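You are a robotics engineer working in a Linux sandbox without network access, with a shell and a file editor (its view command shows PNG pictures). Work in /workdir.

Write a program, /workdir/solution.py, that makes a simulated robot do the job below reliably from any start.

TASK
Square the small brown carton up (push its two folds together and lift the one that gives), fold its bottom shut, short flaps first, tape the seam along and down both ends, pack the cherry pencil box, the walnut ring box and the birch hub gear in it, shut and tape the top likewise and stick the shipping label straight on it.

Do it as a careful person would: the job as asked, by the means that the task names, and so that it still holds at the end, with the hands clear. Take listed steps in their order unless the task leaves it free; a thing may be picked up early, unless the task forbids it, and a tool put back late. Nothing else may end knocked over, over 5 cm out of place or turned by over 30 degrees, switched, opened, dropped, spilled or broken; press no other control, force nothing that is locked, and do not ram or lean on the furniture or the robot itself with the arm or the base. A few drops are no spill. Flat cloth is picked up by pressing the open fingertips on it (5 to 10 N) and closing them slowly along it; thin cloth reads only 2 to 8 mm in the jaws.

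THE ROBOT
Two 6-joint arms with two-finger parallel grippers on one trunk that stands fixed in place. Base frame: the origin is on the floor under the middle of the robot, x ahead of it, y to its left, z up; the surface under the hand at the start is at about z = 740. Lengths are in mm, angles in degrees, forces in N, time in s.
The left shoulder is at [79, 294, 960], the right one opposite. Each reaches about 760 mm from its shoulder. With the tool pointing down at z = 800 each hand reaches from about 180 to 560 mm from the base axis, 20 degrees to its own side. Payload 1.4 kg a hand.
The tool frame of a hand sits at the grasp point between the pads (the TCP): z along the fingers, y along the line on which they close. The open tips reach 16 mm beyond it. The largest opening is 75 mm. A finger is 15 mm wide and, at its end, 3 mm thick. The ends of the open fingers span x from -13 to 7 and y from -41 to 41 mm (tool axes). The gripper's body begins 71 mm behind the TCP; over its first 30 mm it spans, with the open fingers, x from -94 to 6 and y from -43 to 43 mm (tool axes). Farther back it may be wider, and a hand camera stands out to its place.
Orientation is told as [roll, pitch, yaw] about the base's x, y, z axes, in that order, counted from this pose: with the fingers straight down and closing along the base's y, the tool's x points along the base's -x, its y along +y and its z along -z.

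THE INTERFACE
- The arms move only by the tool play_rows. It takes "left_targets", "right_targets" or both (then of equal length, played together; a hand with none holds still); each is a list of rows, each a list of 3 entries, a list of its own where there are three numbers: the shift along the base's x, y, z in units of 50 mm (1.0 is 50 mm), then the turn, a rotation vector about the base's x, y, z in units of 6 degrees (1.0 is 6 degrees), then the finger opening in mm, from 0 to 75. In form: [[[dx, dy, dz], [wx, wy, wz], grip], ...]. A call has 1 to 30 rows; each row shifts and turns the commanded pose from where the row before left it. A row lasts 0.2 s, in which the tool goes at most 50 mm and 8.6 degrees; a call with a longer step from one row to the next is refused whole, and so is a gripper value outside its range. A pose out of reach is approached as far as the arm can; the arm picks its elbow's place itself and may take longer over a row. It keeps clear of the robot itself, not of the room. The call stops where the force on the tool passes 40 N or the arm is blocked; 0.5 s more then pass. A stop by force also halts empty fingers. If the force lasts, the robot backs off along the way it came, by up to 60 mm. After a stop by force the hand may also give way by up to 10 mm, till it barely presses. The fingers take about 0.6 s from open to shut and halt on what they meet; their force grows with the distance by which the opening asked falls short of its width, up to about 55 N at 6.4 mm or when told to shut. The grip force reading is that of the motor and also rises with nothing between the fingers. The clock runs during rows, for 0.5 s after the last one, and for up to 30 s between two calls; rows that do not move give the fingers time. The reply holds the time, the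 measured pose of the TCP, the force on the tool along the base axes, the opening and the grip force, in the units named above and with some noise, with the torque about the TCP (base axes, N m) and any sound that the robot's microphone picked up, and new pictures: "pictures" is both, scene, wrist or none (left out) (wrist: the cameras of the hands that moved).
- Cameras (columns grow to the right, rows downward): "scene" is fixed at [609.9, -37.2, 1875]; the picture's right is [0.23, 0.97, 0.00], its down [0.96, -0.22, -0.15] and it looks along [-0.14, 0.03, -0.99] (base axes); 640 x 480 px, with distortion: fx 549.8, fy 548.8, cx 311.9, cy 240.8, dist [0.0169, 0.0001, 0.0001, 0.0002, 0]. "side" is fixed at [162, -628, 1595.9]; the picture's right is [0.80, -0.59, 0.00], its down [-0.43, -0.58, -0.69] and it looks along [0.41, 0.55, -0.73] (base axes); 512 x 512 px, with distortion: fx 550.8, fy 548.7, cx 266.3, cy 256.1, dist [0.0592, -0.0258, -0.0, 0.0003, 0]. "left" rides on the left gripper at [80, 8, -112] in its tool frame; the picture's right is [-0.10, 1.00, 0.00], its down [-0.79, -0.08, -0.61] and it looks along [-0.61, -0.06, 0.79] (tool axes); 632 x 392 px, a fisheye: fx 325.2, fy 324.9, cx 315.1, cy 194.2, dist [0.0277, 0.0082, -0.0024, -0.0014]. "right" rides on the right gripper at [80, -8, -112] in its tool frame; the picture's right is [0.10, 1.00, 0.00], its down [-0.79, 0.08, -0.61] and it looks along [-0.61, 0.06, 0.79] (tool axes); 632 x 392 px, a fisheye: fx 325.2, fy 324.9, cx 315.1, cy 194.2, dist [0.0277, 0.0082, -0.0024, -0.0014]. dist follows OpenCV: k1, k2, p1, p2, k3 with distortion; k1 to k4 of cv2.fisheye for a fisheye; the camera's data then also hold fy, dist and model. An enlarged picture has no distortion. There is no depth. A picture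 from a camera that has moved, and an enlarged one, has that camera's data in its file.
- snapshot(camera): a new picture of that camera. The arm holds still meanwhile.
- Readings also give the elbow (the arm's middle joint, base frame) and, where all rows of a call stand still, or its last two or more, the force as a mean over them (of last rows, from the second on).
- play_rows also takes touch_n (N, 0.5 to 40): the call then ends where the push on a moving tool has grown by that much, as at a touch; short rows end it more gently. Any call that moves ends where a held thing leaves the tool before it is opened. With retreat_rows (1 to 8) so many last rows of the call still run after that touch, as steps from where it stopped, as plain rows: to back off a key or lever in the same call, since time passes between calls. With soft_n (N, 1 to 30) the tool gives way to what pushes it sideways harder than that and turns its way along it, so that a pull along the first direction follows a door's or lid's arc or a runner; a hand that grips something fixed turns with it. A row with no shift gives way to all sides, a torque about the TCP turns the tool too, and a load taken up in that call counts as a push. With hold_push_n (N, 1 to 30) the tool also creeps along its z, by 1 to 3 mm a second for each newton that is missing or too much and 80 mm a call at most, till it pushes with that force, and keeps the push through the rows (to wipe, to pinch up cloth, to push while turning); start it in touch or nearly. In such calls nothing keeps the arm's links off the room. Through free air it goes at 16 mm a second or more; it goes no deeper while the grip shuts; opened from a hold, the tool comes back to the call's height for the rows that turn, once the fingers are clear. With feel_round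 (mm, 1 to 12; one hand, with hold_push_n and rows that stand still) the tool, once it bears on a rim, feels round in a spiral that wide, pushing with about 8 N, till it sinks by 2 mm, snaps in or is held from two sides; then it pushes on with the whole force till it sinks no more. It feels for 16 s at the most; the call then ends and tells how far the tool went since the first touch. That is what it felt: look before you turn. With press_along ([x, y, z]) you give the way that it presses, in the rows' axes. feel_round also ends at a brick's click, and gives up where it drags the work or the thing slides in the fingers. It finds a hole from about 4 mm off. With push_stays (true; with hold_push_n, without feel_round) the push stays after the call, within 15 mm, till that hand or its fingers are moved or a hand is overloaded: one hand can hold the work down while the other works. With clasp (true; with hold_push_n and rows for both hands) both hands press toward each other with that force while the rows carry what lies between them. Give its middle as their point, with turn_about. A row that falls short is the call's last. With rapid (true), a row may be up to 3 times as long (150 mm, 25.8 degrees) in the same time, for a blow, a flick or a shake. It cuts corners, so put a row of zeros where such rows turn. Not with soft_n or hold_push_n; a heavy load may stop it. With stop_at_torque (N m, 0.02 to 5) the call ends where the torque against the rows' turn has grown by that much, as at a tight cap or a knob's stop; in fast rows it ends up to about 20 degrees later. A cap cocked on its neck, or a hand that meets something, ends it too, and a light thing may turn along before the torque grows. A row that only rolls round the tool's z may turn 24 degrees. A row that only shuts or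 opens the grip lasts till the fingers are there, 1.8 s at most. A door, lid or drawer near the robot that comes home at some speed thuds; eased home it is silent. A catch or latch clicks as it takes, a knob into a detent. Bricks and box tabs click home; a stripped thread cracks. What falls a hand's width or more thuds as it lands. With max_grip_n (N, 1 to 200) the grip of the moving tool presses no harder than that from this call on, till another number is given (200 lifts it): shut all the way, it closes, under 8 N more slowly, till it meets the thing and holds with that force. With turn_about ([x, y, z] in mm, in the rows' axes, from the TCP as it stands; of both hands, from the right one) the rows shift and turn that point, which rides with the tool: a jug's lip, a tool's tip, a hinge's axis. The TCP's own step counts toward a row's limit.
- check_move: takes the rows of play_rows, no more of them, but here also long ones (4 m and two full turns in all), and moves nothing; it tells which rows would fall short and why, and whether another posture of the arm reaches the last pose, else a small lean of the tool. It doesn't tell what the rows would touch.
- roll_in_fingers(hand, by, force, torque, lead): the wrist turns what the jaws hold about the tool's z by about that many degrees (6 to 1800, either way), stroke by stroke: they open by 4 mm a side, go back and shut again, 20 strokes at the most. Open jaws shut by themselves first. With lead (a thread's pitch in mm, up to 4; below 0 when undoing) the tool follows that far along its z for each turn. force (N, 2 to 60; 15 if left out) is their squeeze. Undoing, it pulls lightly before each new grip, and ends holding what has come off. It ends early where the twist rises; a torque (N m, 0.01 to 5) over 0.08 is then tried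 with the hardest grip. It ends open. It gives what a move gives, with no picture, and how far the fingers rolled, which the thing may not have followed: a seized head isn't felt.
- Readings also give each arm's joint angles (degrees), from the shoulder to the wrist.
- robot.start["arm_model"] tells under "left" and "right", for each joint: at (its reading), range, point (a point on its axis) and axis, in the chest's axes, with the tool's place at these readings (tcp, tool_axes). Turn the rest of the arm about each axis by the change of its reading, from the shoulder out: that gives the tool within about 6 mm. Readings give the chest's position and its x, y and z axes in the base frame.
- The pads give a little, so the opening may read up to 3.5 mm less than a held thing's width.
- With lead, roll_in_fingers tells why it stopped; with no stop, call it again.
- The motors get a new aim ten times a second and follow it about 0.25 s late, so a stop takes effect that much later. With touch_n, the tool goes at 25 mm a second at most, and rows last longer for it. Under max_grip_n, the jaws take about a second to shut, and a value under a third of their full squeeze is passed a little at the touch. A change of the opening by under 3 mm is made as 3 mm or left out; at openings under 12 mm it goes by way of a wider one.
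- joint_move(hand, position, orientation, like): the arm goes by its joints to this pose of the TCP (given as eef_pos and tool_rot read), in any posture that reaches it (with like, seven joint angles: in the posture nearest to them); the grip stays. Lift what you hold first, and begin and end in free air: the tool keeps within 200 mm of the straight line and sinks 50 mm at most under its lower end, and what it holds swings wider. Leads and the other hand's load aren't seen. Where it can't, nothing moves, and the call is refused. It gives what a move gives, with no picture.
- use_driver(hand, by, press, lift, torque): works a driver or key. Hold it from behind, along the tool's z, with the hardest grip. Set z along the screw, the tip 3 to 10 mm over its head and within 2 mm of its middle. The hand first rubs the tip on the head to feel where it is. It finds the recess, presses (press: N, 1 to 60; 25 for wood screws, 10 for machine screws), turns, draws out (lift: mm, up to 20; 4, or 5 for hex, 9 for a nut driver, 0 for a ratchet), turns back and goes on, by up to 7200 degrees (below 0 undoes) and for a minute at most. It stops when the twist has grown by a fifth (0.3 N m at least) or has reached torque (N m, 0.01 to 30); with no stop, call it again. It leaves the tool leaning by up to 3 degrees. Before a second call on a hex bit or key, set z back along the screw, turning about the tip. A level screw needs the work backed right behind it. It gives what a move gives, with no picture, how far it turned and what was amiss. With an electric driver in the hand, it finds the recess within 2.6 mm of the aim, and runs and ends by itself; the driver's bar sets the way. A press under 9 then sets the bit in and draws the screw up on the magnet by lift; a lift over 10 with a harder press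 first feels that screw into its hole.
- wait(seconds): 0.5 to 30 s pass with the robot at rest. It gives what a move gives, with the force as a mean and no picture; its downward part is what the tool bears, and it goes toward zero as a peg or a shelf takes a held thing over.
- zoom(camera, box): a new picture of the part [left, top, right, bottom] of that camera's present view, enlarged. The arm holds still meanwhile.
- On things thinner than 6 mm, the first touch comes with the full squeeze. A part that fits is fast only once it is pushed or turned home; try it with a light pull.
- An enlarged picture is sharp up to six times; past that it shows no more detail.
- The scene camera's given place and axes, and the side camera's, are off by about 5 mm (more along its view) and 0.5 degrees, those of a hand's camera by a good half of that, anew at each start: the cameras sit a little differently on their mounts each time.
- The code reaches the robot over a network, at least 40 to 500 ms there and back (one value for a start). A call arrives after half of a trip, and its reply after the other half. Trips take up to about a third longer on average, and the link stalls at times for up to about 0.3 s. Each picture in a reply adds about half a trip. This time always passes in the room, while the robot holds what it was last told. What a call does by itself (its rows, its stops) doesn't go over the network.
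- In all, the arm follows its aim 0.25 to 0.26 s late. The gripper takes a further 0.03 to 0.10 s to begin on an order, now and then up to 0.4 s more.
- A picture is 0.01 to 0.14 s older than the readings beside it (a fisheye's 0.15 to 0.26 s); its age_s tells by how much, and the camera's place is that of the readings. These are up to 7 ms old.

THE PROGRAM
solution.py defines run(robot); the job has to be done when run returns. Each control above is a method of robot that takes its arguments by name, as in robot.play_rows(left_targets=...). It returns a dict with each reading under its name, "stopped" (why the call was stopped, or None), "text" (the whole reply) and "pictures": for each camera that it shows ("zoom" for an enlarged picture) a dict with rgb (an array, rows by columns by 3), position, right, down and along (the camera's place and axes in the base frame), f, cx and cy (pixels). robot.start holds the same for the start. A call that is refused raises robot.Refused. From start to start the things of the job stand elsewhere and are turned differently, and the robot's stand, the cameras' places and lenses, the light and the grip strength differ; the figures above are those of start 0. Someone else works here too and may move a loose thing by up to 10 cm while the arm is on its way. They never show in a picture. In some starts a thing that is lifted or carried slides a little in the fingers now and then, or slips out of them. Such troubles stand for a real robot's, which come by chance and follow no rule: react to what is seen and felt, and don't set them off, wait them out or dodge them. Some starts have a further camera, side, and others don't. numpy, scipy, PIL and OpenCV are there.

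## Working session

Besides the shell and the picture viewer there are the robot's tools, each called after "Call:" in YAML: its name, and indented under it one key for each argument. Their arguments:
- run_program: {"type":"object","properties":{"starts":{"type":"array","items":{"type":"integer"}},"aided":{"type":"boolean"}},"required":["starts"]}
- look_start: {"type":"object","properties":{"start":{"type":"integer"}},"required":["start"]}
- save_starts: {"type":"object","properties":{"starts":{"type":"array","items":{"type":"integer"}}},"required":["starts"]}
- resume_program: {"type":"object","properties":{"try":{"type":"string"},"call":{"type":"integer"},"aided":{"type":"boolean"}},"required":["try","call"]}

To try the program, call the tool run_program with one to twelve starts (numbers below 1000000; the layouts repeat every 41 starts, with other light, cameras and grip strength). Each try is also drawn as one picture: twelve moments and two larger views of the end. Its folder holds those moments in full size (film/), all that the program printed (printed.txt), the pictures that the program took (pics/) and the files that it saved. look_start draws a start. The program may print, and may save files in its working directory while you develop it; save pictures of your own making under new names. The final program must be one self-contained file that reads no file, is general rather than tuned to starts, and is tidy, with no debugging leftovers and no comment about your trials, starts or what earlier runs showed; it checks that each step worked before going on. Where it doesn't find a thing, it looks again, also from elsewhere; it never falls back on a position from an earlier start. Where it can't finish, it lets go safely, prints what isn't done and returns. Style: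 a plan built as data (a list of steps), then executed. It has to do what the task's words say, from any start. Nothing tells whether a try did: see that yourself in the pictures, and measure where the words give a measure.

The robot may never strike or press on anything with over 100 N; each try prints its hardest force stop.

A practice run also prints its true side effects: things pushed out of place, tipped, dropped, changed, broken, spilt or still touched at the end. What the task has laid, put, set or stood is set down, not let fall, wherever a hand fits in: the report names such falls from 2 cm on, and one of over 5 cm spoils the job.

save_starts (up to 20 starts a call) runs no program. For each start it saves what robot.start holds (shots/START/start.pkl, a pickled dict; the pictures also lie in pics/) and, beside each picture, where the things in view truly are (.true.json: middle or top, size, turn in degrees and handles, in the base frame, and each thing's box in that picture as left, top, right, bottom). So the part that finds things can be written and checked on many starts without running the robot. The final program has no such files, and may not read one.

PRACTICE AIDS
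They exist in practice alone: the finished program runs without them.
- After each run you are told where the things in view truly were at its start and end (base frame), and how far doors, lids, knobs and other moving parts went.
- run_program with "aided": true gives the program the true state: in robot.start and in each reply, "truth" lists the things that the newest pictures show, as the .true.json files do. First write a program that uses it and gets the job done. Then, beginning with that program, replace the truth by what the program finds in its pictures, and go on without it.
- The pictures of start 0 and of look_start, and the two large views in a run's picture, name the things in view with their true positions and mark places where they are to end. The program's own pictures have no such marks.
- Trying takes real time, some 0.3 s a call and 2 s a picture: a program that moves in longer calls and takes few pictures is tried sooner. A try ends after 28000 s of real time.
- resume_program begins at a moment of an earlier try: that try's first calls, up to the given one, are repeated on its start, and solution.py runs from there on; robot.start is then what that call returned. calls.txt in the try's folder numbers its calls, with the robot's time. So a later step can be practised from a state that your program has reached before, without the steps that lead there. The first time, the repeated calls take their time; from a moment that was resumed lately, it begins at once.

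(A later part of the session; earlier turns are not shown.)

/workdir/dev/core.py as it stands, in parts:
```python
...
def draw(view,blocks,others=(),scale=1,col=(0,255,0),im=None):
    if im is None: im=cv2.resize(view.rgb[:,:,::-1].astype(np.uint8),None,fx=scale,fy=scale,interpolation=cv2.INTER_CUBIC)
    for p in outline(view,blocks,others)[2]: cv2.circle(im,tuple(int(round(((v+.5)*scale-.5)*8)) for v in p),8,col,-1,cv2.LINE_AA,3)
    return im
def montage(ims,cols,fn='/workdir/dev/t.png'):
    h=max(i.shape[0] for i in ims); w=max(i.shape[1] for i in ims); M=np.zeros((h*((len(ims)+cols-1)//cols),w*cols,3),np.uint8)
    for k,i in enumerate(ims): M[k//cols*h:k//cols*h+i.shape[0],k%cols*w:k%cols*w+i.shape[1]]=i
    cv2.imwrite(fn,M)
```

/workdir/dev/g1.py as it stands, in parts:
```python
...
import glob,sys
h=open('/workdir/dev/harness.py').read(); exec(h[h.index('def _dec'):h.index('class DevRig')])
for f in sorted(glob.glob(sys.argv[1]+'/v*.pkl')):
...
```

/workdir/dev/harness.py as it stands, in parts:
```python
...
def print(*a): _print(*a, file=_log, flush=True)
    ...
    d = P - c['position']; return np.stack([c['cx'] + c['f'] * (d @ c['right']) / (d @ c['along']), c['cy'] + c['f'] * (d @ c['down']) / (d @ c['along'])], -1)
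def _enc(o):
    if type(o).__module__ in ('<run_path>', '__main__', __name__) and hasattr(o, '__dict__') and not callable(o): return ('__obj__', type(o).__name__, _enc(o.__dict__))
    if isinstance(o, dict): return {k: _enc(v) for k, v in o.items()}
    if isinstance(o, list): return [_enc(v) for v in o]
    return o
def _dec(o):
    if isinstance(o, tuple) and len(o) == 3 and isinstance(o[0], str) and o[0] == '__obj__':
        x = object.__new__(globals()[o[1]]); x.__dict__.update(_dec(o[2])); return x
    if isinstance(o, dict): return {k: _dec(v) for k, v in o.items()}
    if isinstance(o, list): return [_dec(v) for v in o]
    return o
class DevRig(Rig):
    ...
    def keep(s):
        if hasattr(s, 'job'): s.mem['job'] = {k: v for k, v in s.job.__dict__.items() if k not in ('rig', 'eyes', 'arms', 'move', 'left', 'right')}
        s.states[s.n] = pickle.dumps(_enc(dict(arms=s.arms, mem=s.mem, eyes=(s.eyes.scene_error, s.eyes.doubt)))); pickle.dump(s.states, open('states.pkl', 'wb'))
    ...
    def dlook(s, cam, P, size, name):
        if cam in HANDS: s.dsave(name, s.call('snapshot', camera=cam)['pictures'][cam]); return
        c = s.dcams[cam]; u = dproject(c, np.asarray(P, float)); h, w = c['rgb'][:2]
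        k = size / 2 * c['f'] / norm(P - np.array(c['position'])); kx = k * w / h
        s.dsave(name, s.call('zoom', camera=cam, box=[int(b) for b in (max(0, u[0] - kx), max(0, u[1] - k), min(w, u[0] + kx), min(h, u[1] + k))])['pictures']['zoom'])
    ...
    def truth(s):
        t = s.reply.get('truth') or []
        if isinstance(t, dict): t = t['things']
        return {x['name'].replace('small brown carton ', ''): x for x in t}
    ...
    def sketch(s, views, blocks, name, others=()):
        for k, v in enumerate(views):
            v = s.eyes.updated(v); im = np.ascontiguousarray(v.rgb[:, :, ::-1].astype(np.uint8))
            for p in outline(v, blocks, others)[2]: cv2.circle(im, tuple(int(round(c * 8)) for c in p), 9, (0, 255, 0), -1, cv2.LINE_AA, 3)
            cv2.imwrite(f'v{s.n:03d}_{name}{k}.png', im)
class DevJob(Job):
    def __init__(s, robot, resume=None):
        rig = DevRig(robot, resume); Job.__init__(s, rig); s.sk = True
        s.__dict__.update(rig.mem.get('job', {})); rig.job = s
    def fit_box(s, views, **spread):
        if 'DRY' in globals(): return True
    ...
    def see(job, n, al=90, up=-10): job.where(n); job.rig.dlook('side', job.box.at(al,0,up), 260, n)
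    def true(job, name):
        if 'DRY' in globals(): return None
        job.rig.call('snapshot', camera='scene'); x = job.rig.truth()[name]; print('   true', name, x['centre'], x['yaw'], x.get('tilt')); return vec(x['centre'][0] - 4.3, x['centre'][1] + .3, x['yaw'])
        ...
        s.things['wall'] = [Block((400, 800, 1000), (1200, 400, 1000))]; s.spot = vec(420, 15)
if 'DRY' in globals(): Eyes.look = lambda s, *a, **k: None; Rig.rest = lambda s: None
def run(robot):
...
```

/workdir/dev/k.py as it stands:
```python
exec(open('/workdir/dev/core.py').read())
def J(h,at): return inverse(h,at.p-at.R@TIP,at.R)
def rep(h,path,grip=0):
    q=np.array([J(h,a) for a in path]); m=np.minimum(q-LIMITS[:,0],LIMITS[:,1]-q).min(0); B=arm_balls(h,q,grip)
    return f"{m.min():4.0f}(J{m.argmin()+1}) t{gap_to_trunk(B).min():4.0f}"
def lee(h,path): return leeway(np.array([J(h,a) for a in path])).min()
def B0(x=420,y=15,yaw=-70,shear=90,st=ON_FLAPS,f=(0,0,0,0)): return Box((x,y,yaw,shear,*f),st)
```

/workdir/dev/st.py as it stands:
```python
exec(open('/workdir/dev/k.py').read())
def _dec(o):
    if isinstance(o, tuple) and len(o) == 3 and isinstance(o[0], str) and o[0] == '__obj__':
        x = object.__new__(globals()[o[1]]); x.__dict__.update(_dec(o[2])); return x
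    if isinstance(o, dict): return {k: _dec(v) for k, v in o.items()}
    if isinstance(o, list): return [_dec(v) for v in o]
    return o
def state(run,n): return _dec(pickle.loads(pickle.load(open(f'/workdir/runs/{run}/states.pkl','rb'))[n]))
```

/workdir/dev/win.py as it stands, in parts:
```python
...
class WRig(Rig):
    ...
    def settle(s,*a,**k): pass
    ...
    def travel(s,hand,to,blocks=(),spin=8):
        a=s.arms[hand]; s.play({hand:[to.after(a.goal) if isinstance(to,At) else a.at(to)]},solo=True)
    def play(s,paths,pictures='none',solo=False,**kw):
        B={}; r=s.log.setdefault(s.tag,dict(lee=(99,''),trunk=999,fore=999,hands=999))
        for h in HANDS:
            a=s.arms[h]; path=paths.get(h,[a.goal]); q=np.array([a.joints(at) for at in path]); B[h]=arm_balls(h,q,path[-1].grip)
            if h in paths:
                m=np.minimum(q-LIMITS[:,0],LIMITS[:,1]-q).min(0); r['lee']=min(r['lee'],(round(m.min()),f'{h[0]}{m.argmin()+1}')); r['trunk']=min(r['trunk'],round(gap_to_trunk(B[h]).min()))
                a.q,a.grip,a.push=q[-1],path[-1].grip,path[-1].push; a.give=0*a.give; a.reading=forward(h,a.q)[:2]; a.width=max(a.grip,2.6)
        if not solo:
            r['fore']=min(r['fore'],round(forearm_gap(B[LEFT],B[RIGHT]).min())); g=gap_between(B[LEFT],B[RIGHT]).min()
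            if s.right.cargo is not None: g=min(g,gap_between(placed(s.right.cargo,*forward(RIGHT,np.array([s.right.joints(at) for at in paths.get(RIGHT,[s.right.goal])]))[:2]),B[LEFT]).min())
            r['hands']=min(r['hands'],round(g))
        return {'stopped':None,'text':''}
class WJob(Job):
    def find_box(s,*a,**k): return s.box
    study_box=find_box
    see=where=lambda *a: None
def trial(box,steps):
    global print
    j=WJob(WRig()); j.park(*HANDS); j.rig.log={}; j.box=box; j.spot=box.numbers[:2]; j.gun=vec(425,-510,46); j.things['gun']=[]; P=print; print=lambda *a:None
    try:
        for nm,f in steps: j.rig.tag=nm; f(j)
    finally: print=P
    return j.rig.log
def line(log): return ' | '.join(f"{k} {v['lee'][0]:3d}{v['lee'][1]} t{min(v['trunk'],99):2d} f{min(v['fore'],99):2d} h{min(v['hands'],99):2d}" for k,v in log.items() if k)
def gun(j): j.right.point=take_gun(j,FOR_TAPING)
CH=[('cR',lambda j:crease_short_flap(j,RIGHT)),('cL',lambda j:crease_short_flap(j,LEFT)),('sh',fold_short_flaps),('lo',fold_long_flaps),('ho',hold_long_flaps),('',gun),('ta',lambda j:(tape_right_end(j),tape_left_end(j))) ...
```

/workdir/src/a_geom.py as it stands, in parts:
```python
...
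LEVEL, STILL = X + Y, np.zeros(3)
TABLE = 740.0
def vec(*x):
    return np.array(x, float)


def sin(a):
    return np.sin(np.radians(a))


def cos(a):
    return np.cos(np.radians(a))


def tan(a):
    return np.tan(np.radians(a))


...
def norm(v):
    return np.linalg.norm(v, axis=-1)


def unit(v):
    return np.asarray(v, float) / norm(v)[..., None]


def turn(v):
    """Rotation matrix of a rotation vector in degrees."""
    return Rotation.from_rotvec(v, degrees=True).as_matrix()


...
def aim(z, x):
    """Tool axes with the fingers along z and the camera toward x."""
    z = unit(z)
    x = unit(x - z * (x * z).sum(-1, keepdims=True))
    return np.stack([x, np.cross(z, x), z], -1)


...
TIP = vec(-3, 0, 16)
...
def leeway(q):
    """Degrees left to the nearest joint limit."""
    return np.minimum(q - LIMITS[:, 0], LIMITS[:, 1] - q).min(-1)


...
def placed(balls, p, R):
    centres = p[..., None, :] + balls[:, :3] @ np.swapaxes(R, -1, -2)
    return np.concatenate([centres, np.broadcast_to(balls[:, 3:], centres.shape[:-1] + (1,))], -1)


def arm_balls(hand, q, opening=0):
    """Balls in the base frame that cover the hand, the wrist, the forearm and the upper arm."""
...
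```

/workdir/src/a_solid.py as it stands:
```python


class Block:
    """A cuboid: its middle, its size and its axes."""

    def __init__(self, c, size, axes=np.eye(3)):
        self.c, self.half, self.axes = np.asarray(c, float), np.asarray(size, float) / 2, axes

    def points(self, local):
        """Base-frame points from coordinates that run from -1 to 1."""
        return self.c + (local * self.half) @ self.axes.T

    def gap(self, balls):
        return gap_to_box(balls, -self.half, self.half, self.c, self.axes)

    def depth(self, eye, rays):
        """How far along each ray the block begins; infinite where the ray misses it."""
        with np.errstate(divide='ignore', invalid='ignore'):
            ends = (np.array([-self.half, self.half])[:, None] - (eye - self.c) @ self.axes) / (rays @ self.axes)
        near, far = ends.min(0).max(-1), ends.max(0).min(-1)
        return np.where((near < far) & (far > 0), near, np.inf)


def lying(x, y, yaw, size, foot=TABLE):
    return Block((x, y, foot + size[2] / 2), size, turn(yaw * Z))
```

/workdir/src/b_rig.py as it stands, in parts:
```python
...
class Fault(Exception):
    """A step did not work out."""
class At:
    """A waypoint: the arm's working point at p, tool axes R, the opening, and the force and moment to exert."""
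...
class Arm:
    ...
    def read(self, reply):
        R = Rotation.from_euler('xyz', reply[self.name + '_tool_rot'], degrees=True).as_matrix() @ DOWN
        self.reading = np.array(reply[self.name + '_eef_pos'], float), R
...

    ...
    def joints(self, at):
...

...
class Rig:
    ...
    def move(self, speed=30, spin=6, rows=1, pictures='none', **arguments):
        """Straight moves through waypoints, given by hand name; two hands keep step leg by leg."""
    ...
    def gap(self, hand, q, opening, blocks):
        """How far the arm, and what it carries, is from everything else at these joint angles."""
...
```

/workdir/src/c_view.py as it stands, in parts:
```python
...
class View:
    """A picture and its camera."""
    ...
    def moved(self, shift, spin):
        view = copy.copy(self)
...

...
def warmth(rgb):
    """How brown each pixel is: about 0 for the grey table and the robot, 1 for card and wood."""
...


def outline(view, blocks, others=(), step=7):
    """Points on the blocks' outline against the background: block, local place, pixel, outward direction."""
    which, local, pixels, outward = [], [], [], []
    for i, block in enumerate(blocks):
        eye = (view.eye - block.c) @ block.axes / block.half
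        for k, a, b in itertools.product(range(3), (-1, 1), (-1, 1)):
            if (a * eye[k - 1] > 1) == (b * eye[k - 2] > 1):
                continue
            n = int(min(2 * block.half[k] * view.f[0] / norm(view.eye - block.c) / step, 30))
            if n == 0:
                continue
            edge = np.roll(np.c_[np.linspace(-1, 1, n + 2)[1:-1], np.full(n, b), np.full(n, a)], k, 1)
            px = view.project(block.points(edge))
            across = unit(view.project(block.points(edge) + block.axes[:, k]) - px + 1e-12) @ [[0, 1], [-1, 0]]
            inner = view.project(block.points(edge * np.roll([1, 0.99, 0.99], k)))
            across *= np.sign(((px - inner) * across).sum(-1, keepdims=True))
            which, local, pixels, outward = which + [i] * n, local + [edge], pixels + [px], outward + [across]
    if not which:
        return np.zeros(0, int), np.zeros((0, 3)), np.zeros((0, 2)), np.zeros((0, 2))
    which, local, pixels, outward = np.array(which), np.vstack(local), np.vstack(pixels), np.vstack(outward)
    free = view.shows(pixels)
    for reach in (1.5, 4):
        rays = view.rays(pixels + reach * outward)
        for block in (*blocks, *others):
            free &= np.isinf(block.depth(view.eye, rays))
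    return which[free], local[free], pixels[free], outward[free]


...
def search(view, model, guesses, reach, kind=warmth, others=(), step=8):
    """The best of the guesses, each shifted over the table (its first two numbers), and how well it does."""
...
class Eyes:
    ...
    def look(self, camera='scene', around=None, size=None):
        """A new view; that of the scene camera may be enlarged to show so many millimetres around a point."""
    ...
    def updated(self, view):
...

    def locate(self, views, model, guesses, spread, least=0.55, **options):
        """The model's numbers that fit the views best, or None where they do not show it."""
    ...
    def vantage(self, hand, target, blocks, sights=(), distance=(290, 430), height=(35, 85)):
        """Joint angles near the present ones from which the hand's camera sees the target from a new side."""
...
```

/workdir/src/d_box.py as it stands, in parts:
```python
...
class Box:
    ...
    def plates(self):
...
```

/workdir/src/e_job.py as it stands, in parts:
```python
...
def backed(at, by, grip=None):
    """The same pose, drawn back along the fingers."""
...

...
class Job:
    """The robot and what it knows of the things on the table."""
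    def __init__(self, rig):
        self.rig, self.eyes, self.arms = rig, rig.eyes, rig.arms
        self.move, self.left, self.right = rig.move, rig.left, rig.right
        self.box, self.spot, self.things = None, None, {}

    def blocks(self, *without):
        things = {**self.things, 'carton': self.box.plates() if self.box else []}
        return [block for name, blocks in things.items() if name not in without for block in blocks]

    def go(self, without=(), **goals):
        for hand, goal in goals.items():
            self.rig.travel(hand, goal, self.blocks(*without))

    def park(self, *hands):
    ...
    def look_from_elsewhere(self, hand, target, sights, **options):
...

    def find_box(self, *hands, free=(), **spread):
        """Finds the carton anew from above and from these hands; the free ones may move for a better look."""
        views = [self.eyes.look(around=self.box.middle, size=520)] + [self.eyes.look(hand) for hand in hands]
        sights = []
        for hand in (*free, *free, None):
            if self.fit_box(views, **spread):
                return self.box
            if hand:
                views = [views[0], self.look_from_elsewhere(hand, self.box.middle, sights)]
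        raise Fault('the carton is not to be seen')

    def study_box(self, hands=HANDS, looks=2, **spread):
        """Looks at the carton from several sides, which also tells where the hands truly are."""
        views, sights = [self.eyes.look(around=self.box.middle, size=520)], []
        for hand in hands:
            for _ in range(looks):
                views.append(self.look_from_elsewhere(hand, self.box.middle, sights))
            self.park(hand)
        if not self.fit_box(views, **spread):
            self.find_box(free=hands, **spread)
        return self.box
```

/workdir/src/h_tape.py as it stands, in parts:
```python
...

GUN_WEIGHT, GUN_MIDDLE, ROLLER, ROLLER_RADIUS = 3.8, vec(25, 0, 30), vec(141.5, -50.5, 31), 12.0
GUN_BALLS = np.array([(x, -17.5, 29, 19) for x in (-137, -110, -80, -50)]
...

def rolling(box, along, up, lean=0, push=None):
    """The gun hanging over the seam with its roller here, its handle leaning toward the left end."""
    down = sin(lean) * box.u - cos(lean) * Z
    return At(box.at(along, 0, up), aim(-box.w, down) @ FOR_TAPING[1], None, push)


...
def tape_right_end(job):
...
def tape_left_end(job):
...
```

View /workdir/dev/t.png

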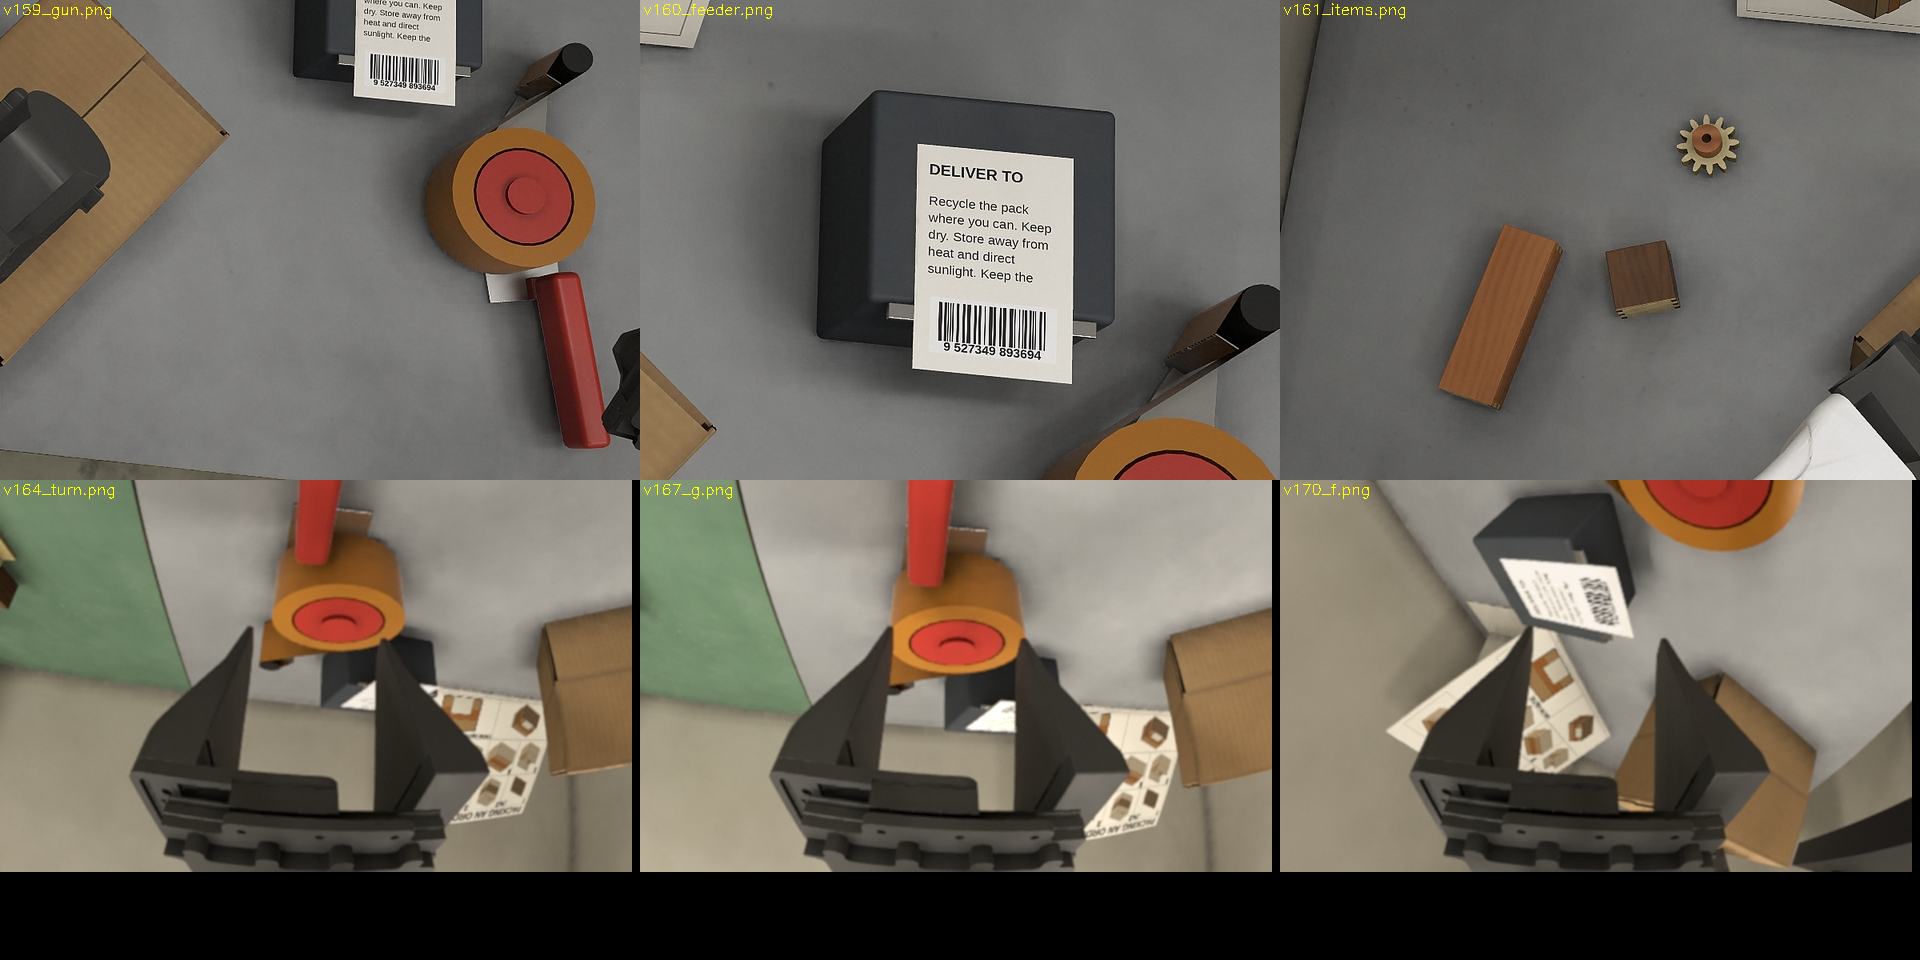

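```bash
cd /workdir; python3 - <<'E'
import json,collections,cv2,numpy as np
C=collections.Counter()
for s in range(40):
    T=json.load(open(f'shots/{s}/pics/000_scene.true.json')); T=T['things'] if isinstance(T,dict) else T
    for x in T:
        if 'carton' not in x['name']: C[(x['name'],tuple(x.get('size',())))]+=1
print(C)
ims=[cv2.imread(f'shots/{s}/pics/000_scene.png') for s in (2,3,12,13,17,19,25,33,38,5,26,7)]
for i,s in zip(ims,(2,3,12,13,17,19,25,33,38,5,26,7)): cv2.putText(i,str(s),(5,25),0,1,(0,255,255),2)
M=np.vstack([np.hstack(ims[k:k+4]) for k in (0,4,8)]); cv2.imwrite('dev/t.png',cv2.resize(M,None,fx=.78,fy=.78,interpolation=cv2.INTER_AREA))
E
```

```text
Counter({('cherry pencil box', (150.0, 48.0, 34.0)): 40, ('walnut ring box', (52.0, 52.0, 40.0)): 40, ('birch hub gear', (55.0, 55.0, 28.0)): 40, ('shipping label', (76.0, 114.0, 0.0)): 40, ('label feeder', (120.0, 118.0, 75.0)): 6, ('red tape gun', (307.0, 125.0, 58.0)): 2})
```

View /workdir/dev/t.png

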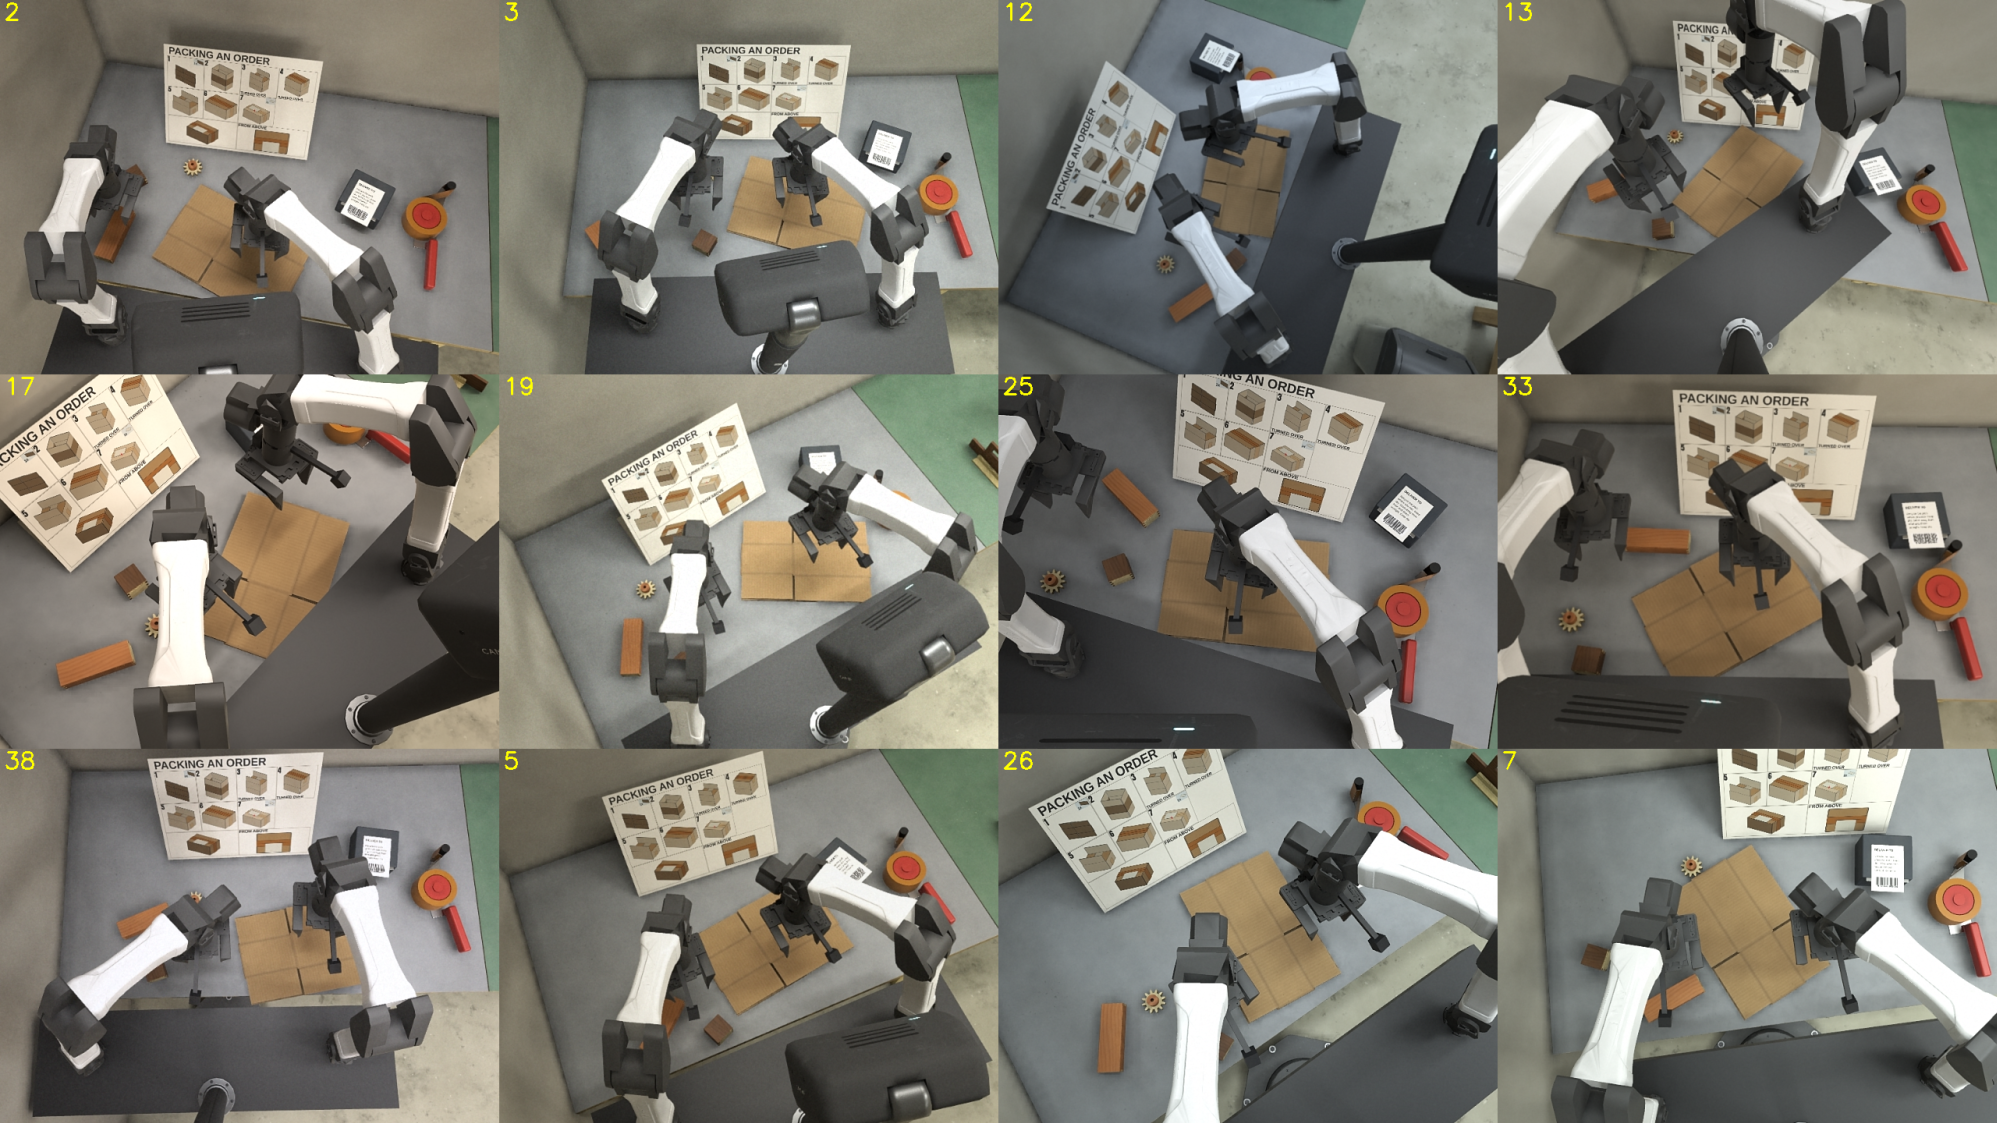

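```bash
cd /workdir; cat >> src/a_solid.py <<'E'


def drum(c, radius, height, axes=np.eye(3), n=6):
    """An upright cylinder, as blocks that cross at its axis."""
    size = 2 * radius * vec(cos(90 / n), sin(90 / n), 0) * 1.02 + height * Z
    return [Block(c, size, axes @ turn(180 * k / n * Z)) for k in range(n)]


def set_down(blocks, x, y, yaw):
    """Blocks that are given in a thing's own axes, for that thing lying on the table."""
    axes = turn(yaw * Z)
    return [Block(vec(x, y, TABLE) + axes @ b.c, 2 * b.half, axes @ b.axes) for b in blocks]
E
python3 - <<'E'
s=open('/workdir/src/c_view.py').read()
s=s.replace('''def outline(view''','''def redness(rgb):
    rgb = cv2.GaussianBlur(rgb, (0, 0), 0.7)
    return np.clip((rgb @ vec(1, -2, 1) / (rgb.sum(-1) + 25) - 0.06) / 0.22, 0, 1)


def paleness(rgb):
    """Paper against the table and darker things, with the print taken out."""
    light = cv2.morphologyEx(cv2.GaussianBlur(rgb.min(-1), (0, 0), 0.7), cv2.MORPH_CLOSE, np.ones((5, 5)))
    return np.clip(light / np.percentile(light, 99.7) * 2.2 - 1.1, 0, 1)


def outline(view''',1)
open('/workdir/src/c_view.py','w').write(s)
E
cat > /tmp/a.py <<'E'
exec(open('/workdir/dev/st.py').read())
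def load(fn):
    d=pickle.load(open(fn+'.pkl','rb')); c=dict(d['cam'],rgb=cv2.imread(fn+'.png')[:,:,::-1]); return View(c),d
D='/workdir/runs/061_start22/'
v,d=load(D+'v159_gun'); T=d['truth']; print([x for x in (T['things'] if isinstance(T,dict) else T) if 'gun' in x['name']])
v2,d2=load(D+'v160_feeder'); T=d2['truth']; print([x for x in (T['things'] if isinstance(T,dict) else T) if 'label' in x['name']])
v3,d3=load(D+'v161_items'); T=d3['truth']; print([x for x in (T['things'] if isinstance(T,dict) else T) if 'carton' not in x['name']])
v4,_=load(D+'v164_turn'); v5,_=load(D+'v170_f')
st=state('061_start22',170); e=st['eyes'][0]; print(e)
v,v2,v3=[x.moved(e[:3]+(4.3,-.3,0),e[3:]) for x in (v,v2,v3)]
red=[Block((-89,-17.5,29),(127,21,30))]+drum((36,8.5,54),36.5,1)
ims=[draw(v,set_down(red,439,-449,10)),cv2.cvtColor((redness(v.rgb)*255).astype(np.uint8),8),cv2.cvtColor((redness(v4.rgb)*255).astype(np.uint8),8),
 draw(v2,[lying(590,-333,-90,(76,114,.5),815)]),cv2.cvtColor((paleness(v2.rgb)*255).astype(np.uint8),8),cv2.cvtColor((paleness(v5.rgb)*255).astype(np.uint8),8),
 draw(v3,[lying(417,385,-13,(150,48,34)),lying(461,268,17,(52,52,40))]+drum((591,228,745),27,10)),cv2.cvtColor((warmth(v3.rgb)*255).astype(np.uint8),8),cv2.resize(v3.rgb[105:185,375:482,::-1].astype(np.uint8),None,fx=6,fy=6,interpolation=cv2.INTER_CUBIC)]
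montage(ims,3); im=cv2.imread('/workdir/dev/t.png'); cv2.imwrite('/workdir/dev/t.png',cv2.resize(im,None,fx=.8,fy=.8,interpolation=cv2.INTER_AREA))
E
python3 /tmp/a.py
```

```text
[]
[{'name': 'shipping label', 'centre': [590.0, -333.0, 815.0], 'size': [76.0, 114.0, 0.0], 'yaw': -90.0, 'tilt': 0, 'foot_top_z': [814.0, 816.0]}]
[{'name': 'cherry pencil box', 'centre': [417.0, 385.0, 757.0], 'size': [150.0, 48.0, 34.0], 'yaw': -13.0, 'tilt': 0, 'foot_top_z': [740.0, 774.0]}, {'name': 'walnut ring box', 'centre': [461.0, 268.0, 760.0], 'size': [52.0, 52.0, 40.0], 'yaw': 17.0, 'tilt': 0, 'foot_top_z': [740.0, 780.0]}, {'name': 'birch hub gear', 'centre': [591.0, 228.0, 754.0], 'size': [55.0, 55.0, 28.0], 'yaw': -50.0, 'tilt': 0, 'foot_top_z': [740.0, 768.0]}, {'name': 'shipping label', 'centre': [590.0, -333.0, 815.0], 'size': [76.0, 114.0, 0.0], 'yaw': -90.0, 'tilt': 0, 'foot_top_z': [814.0, 816.0]}]
[3.  3.1 6.6 0.2 0.4 0.2]
```

View /workdir/dev/t.png

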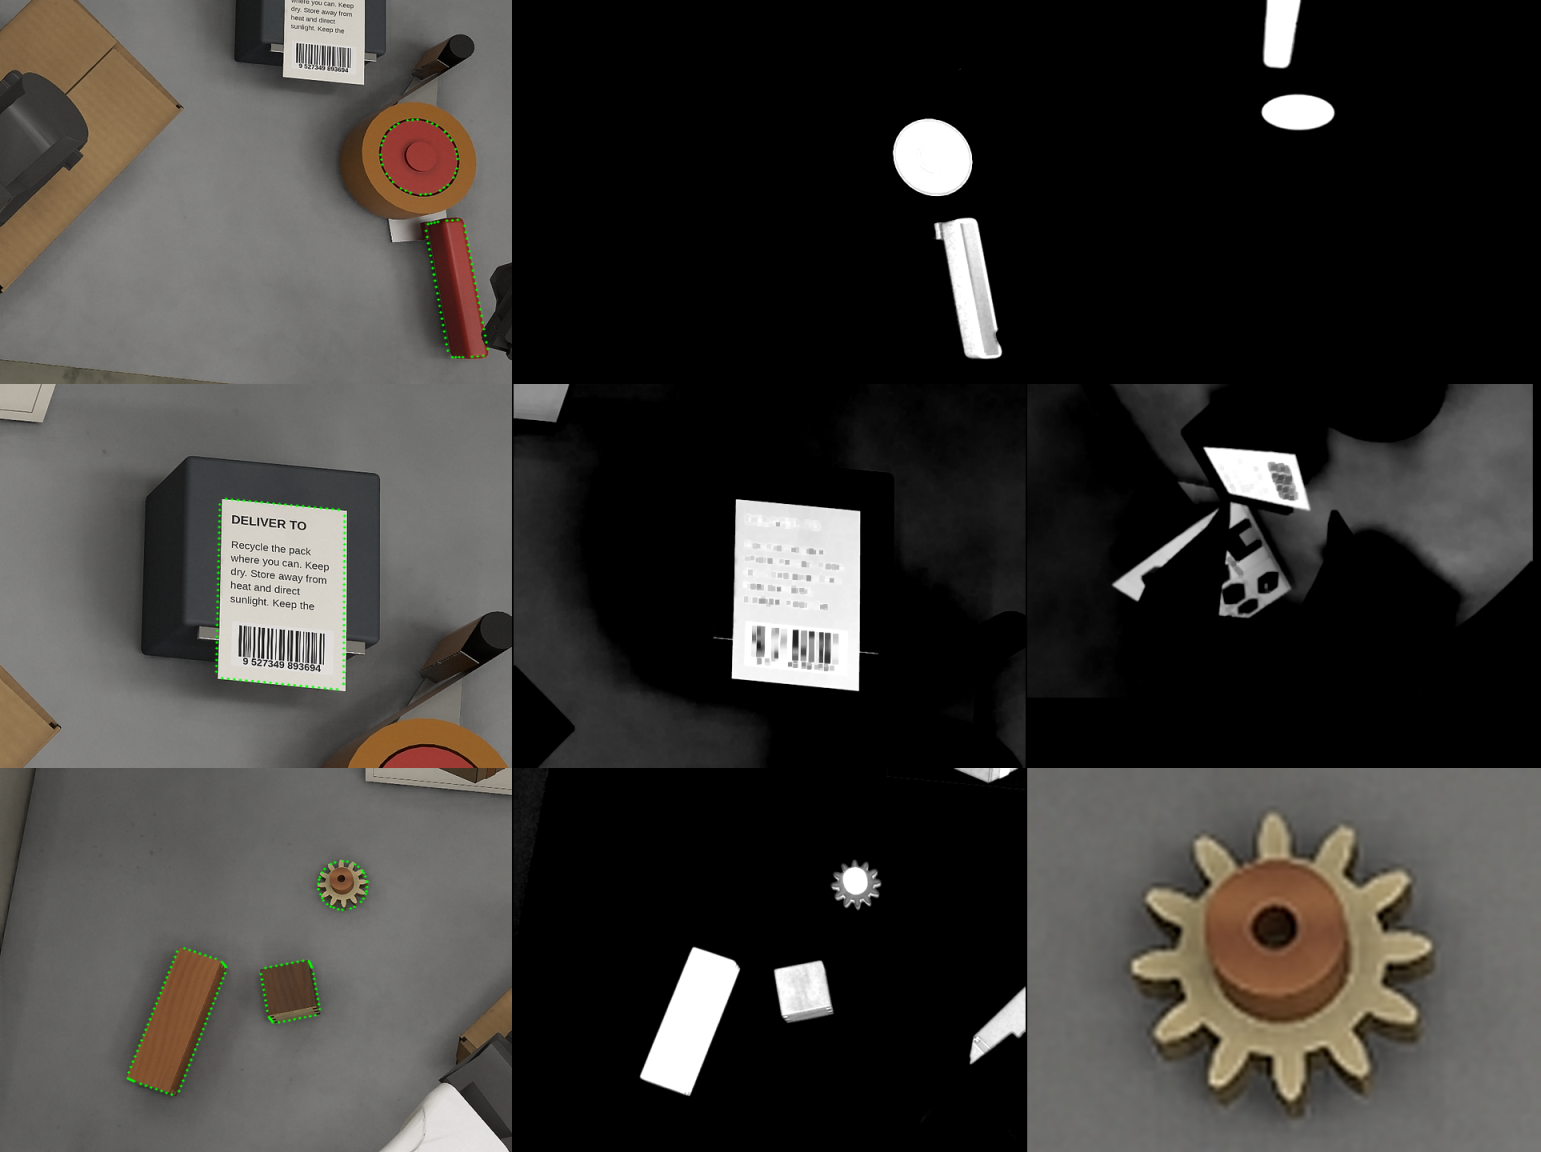

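```bash
cd /workdir; cat > src/d_things.py <<'E'

# ----------------------------------------------------------------------------- the other things

class Thing:
    """Something that lies on the table at a place (x, y, yaw). All else is given in its own axes: the blocks
    whose outline shows in a kind of image, the blocks and balls that cover it, and how wide it is in the jaws."""

    def __init__(self, name, kind, shape, bulk=None, balls=None, width=0, weight=0, middle=(0, 0, 0), period=360):
        self.name, self.kind, self.shape, self.bulk, self.balls = name, kind, shape, bulk or shape, np.array(balls)
        self.width, self.weight, self.middle, self.period = width, weight, vec(*middle), period
        self.span = 2 * max(norm(block.c[:2]) + norm(block.half[:2]) for block in self.shape)

    def model(self, place):
        return set_down(self.shape, *place)


def standing(x, y, size):
    return Block((x, y, size[2] / 2), size)


GUN = Thing('tape gun', redness, [Block((-89, -17.5, 29), (127, 21, 30)), *drum((36, 8.5, 54), 37.5, 1)],
            [standing(-89, -17.5, (128, 22, 46)), *drum((36, 8.5, 29), 54, 58, n=4), standing(122, -36, (64, 54, 58))],
            [(x, -17.5, 29, 19) for x in (-137, -110, -80, -50)] + [(141.5, -50.5, z, 13) for z in (14, 31, 48)]
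            + [(36 + 30 * cos(a), 8.5 + 30 * sin(a), 31, 28) for a in range(0, 360, 60)] + [(110, -25, 22, 22)],
            width=22, weight=3.8, middle=(25, 0, 30))
PENCIL_BOX = Thing('pencil box', warmth, [standing(0, 0, (150, 48, 34))],
                   balls=[(x, 0, 17, 29) for x in range(-54, 55, 27)], width=48, weight=1, middle=(0, 0, 17), period=180)
RING_BOX = Thing('ring box', warmth, [standing(0, 0, (52, 52, 40))],
                 balls=[(0, 0, 20, 38)], width=52, weight=0.5, middle=(0, 0, 20), period=90)
GEAR = Thing('hub gear', warmth, drum((0, 0, 6), 22, 12, n=4) + drum((0, 0, 14), 12.5, 28, n=3), drum((0, 0, 14), 28, 28, n=4),
             balls=[(0, 0, 10, 29)], width=25, weight=0.2, middle=(0, 0, 8), period=30)
LABEL = Thing('label', paleness, [Block((0, 0, 75), (114, 76, 0.4))], [standing(28, 0, (120, 122, 74)), standing(-44, 0, (28, 76, 76))])
ITEMS = PENCIL_BOX, RING_BOX, GEAR
E
python3 - <<'E'
s=open('/workdir/src/e_job.py').read()
s=s.replace("""        self.box, self.spot, self.things = None, None, {}

    def blocks(self, *without):
        things = {**self.things, 'carton': self.box.plates() if self.box else []}
        return [block for name, blocks in things.items() if name not in without for block in blocks]

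    def go(self, without=(), **goals):
        for hand, goal in goals.items():
            self.rig.travel(hand, goal, self.blocks(*without))
""","""        self.box, self.spot, self.fixtures, self.places = None, None, [], {}

    def blocks(self, *without):
        blocks = self.fixtures + (self.box.plates() if self.box else [])
        return blocks + [block for thing, place in self.places.items() if thing not in without
                         for block in set_down(thing.bulk, *place)]

    def go(self, **goals):
        for hand, goal in goals.items():
            self.rig.travel(hand, goal, self.blocks())
""")
a=s.index("    def find_box"); b=s.index("    def study_box")
s=s[:a]+'''    def fit_thing(self, views, thing):
        place = self.places[thing]
        turned = [place + (0, 0, a) for a in range(-45, 46, 9) if abs(a) <= thing.period / 2]
        guesses = [place] + [search(self.eyes.updated(view), thing.model, turned, 130, thing.kind, step=5)[0] for view in views]
        found = self.eyes.locate(views, thing.model, guesses, (10, 10, 6), kind=thing.kind)
        if found is not None:
            self.places[thing] = found
        return found is not None

    def seek(self, name, fits, middle, size, hands, free):
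        """Looks from above and from these hands until the views fit; the free hands may move for a better look."""
        views, sights = [self.eyes.look(around=middle, size=size)] + [self.eyes.look(hand) for hand in hands], []
        for hand in (*free, *free, None):
            if fits(views):
                return
            if hand:
                views = [self.look_from_elsewhere(hand, middle, sights), self.eyes.look(around=middle, size=size)]
        raise Fault(f'the {name} is not to be seen')

    def find(self, thing, *hands, free=()):
        middle = thing.model(self.places[thing])[0].c
        self.seek(thing.name, lambda views: self.fit_thing(views, thing), middle, thing.span + 240, hands, free)
        return self.places[thing]

    def find_box(self, *hands, free=(), **spread):
        self.seek('carton', lambda views: self.fit_box(views, **spread), self.box.middle, 520, hands, free)
        return self.box

'''+s[b:]+'''

# ----------------------------------------------------------------------------- picking and putting

class Hold:
    """A hand's hold on a thing: the fingertips and the tool axes, in the thing's own axes."""

    def __init__(self, hand, thing, tip, R):
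        self.hand, self.thing, self.tip, self.R = hand, thing, vec(*tip), R

    def at(self, place, up=0, grip=None):
        axes = turn(place[2] * Z)
        return At(vec(place[0], place[1], TABLE + up) + axes @ self.tip, axes @ self.R, grip, STILL)

    def in_hand(self, points):
        return (points - self.tip) @ self.R + TIP

    def cargo(self):
        return np.c_[self.in_hand(self.thing.balls[:, :3]), self.thing.balls[:, 3]]


def check_hold(job, hold):
    if not -5 < job.arms[hold.hand].width - hold.thing.width < 3:
        raise Fault(f'the {hold.thing.name} is not in the fingers')


def pick(job, thing, choose):
    """Takes a thing up from the table, by the hold that is chosen for its place."""
    opening = min(75, thing.width + 38)
    for _ in range(4):
        hold = choose(job.places[thing])
        hand, above = hold.hand, hold.at(job.places[thing], 95, opening)
        job.go(**{hand: above})
        place = job.find(thing, hand, free=[hand])
        if norm(job.arms[hand].goal.p - hold.at(place, 95).p) < 20:
            break
    else:
        raise Fault(f'the {thing.name} does not stay in place')
    job.move(15, **{hand: [hold.at(place, 60), hold.at(place, 30)]})
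    job.rig.settle(hand)
    job.move(8, **{hand: hold.at(place)})
    job.move(rows=5, **{hand: At(grip=0)})
    check_hold(job, hold)
    arm = job.arms[hand]
    arm.load, arm.cargo = (thing.weight, hold.in_hand(thing.middle)), hold.cargo()
    del job.places[thing]
    job.move(15, **{hand: hold.at(place, 100)})
    check_hold(job, hold)
    return hold


def put(job, hold, place):
    """Sets what is held down on the table."""
    hand, arm = hold.hand, job.arms[hold.hand]
    arm.point = TIP
    job.go(**{hand: hold.at(place, 100)})
    job.move(15, **{hand: hold.at(place, 18)})
    job.move(5, **{hand: hold.at(place)})
    check_hold(job, hold)
    arm.load = arm.cargo = None
    job.move(rows=2, **{hand: At(push=-1 * Z)})
    job.move(rows=4, **{hand: At(grip=min(75, hold.thing.width + 30), push=STILL)})
    job.move(20, **{hand: hold.at(place, 85)})
    job.places[hold.thing] = np.array(place, float)
'''
open('/workdir/src/e_job.py','w').write(s)

s=open('/workdir/src/h_tape.py').read()
a=s.index("GUN_WEIGHT,"); b=s.index("def rolling")
s=s[:a]+'''ROLLER, ROLLER_RADIUS = vec(141.5, -50.5, 31), 12.0
FOR_TURNING = Hold(RIGHT, GUN, (-60, -17.5, 8), aim(tan(32) * X - Z, -X))
FOR_TAPING = Hold(RIGHT, GUN, (-47, -17.5, 9), aim(tan(15) * X - Z, X))


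def place_for_gun(job):
    """The place nearest to the gun's own where the right hand can take it by either hold."""
    home, others = job.places[GUN], job.blocks(GUN)
    line = range(-120, 121, 15)
    places = [vec(x, y, a) + home for x in line for y in line for a in range(0, 91, 6)]

    def cost(place):
        return norm((place - home) * LEVEL + (turn(place[2] * Z) - turn(home[2] * Z)) @ GUN.middle) + (place - home)[2] / 4

    for place in sorted(places, key=cost):
        qs = np.array([job.right.joints(hold.at(place, up)) for hold in (FOR_TURNING, FOR_TAPING) for up in (0, 100)])
        if leeway(qs).min() > 11:
            balls = placed(GUN.balls, vec(place[0], place[1], TABLE), turn(place[2] * Z))
            if min(block.gap(np.vstack([balls, *arm_balls(RIGHT, qs, 60)])) for block in others) > 15:
                return place
    raise Fault('there is no room to turn the tape gun')


def turn_gun(job):
    place = place_for_gun(job)
    put(job, pick(job, GUN, lambda _: FOR_TURNING), place)


def take_gun(job):
    job.right.point = pick(job, GUN, lambda _: FOR_TAPING).in_hand(ROLLER)


'''+s[b:]
s=s.replace("FOR_TAPING[1]","FOR_TAPING.R")
open('/workdir/src/h_tape.py','w').write(s)

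s=open('/workdir/dev/harness.py').read()
a=s.index("    def true(job"); b=s.index("if 'DRY' in globals(): Eyes")
s=s[:a]+'''    def fit_thing(s, views, thing):
        if 'DRY' in globals(): return True
        pickle.dump(_enc(dict(views=[dict(v.__dict__, rgb=v.rgb.astype(np.uint8), images={}) for v in views], place=s.places[thing], thing=thing.name, arms=s.arms, eyes=(s.eyes.scene_error, s.eyes.doubt), truth=s.rig.truth())), open(f't{s.rig.n:03d}.pkl', 'wb'))
        p0 = s.places[thing]; ok = Job.fit_thing(s, views, thing); z, cov, cnt = s.eyes.last; p = s.places[thing]
        t = [f"true {x['centre']} {x['yaw']}" for k, x in s.rig.truth().items() if thing.name in k and 'feeder' not in k]
        print(f"[{s.rig.n}] {thing.name} {ok} {p} d={p - p0} cnt={cnt.tolist()} |s|={norm(z[3:]):.1f}", *t)
        if s.sk: s.rig.sketch(views, thing.model(p), 'fit')
        s.rig.keep(); return ok
    def stub(s, st):
        T = json.load(open(f'/workdir/shots/{st}/pics/000_scene.true.json')); T = {x['name']: x for x in (T['things'] if isinstance(T, dict) else T)}
        s.places = {t: vec(*x['centre'][:2], x['yaw'] + 90 * (t is LABEL)) for t in (*ITEMS, LABEL) for k, x in T.items() if t.name in k and 'feeder' not in k}; s.places[GUN] = vec(439, -449, 10)
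        s.fixtures = [Block((850, 0, 880), (300, 500, 280)), Block((400, 800, 1000), (1200, 400, 1000))]; s.spot = vec(420, 15)
'''+s[b:]
s=s.replace("""def _enc(o):
""","""THINGS = {t.name: t for t in (*ITEMS, LABEL, GUN)}
def _enc(o):
    if isinstance(o, Thing): return '@' + o.name
""").replace("if isinstance(o, dict): return {k: _enc(v) for k, v in o.items()}","if isinstance(o, dict): return {_enc(k): _enc(v) for k, v in o.items()}").replace("""def _dec(o):
""","""def _dec(o):
    if isinstance(o, str) and o[:1] == '@': return THINGS[o[1:]]
""").replace("if isinstance(o, dict): return {k: _dec(v) for k, v in o.items()}","if isinstance(o, dict): return {_dec(k): _dec(v) for k, v in o.items()}")
s=s.replace("        s.__dict__.update(rig.mem.get('job', {})); rig.job = s","        s.__dict__.update(rig.mem.get('job', {})); rig.job = s\n        if s.__dict__.pop('things', None): sp = s.spot; s.stub(22); s.spot = sp")
open('/workdir/dev/harness.py','w').write(s)
s=open('/workdir/dev/st.py').read()
s=s.replace("def _dec(o):\n","THINGS = {t.name: t for t in (*ITEMS, LABEL, GUN)}\ndef _dec(o):\n    if isinstance(o, str) and o[:1] == '@': return THINGS[o[1:]]\n").replace("{k: _dec(v) for","{_dec(k): _dec(v) for")
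open('/workdir/dev/st.py','w').write(s)
s=open('/workdir/dev/win.py').read()
s=s.replace("j.gun=vec(425,-510,46); j.things['gun']=[]","j.places[GUN]=vec(425,-510,46)").replace("j.right.point=take_gun(j,FOR_TAPING)","take_gun(j)").replace("    study_box=find_box\n","    study_box=find_box\n    def find(s,t,*a,**k): return s.places[t]\n")
open('/workdir/dev/win.py','w').write(s)
E
sed -i 's/a.width=max(a.grip,2.6)/a.width=max(a.grip,2.6); G["check_hold"]=lambda *a:None/' dev/dry.py; sed -i 's/^def trial/check_hold=lambda *a:None\ndef trial/' dev/win.py
cat > dev/e.py <<'E'
def exp(robot):
    j = DevJob(robot,('060_start22',156)); b=j.rig; j.sk=True
    j.find(LABEL); turn_gun(j); print('turned',j.places[GUN]); take_gun(j); j.sk=False; b.keep(); print('READY',b.n); b.dlook(RIGHT,0,0,'inhand')
    tape_right_end(j); tape_left_end(j)
    j.move(rows=3,left=At(push=STILL)); j.move(15,left=backed(j.left.goal,70))
    j.park(LEFT); j.right.point=TIP; j.go(right=FOR_TAPING.at((425,-510,46),130)); print('TAPED',b.n)
    b.dlook('scene',j.box.at(),300,'all'); b.dlook('side',j.box.at(90,0,-20),160,'r')
    q,_=j.eyes.vantage(LEFT,j.box.at(-113,0,-20),j.blocks(),distance=(200,280),height=(25,45),sights=[unit(-j.box.u-.6*Z),unit(j.box.w-.6*Z),unit(-j.box.w-.6*Z)]); j.go(left=q); b.dlook(LEFT,0,0,'l')
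E
time dev/d.sh
```

```text
real	0m1.550s
user	0m1.515s
sys	0m0.144s
```

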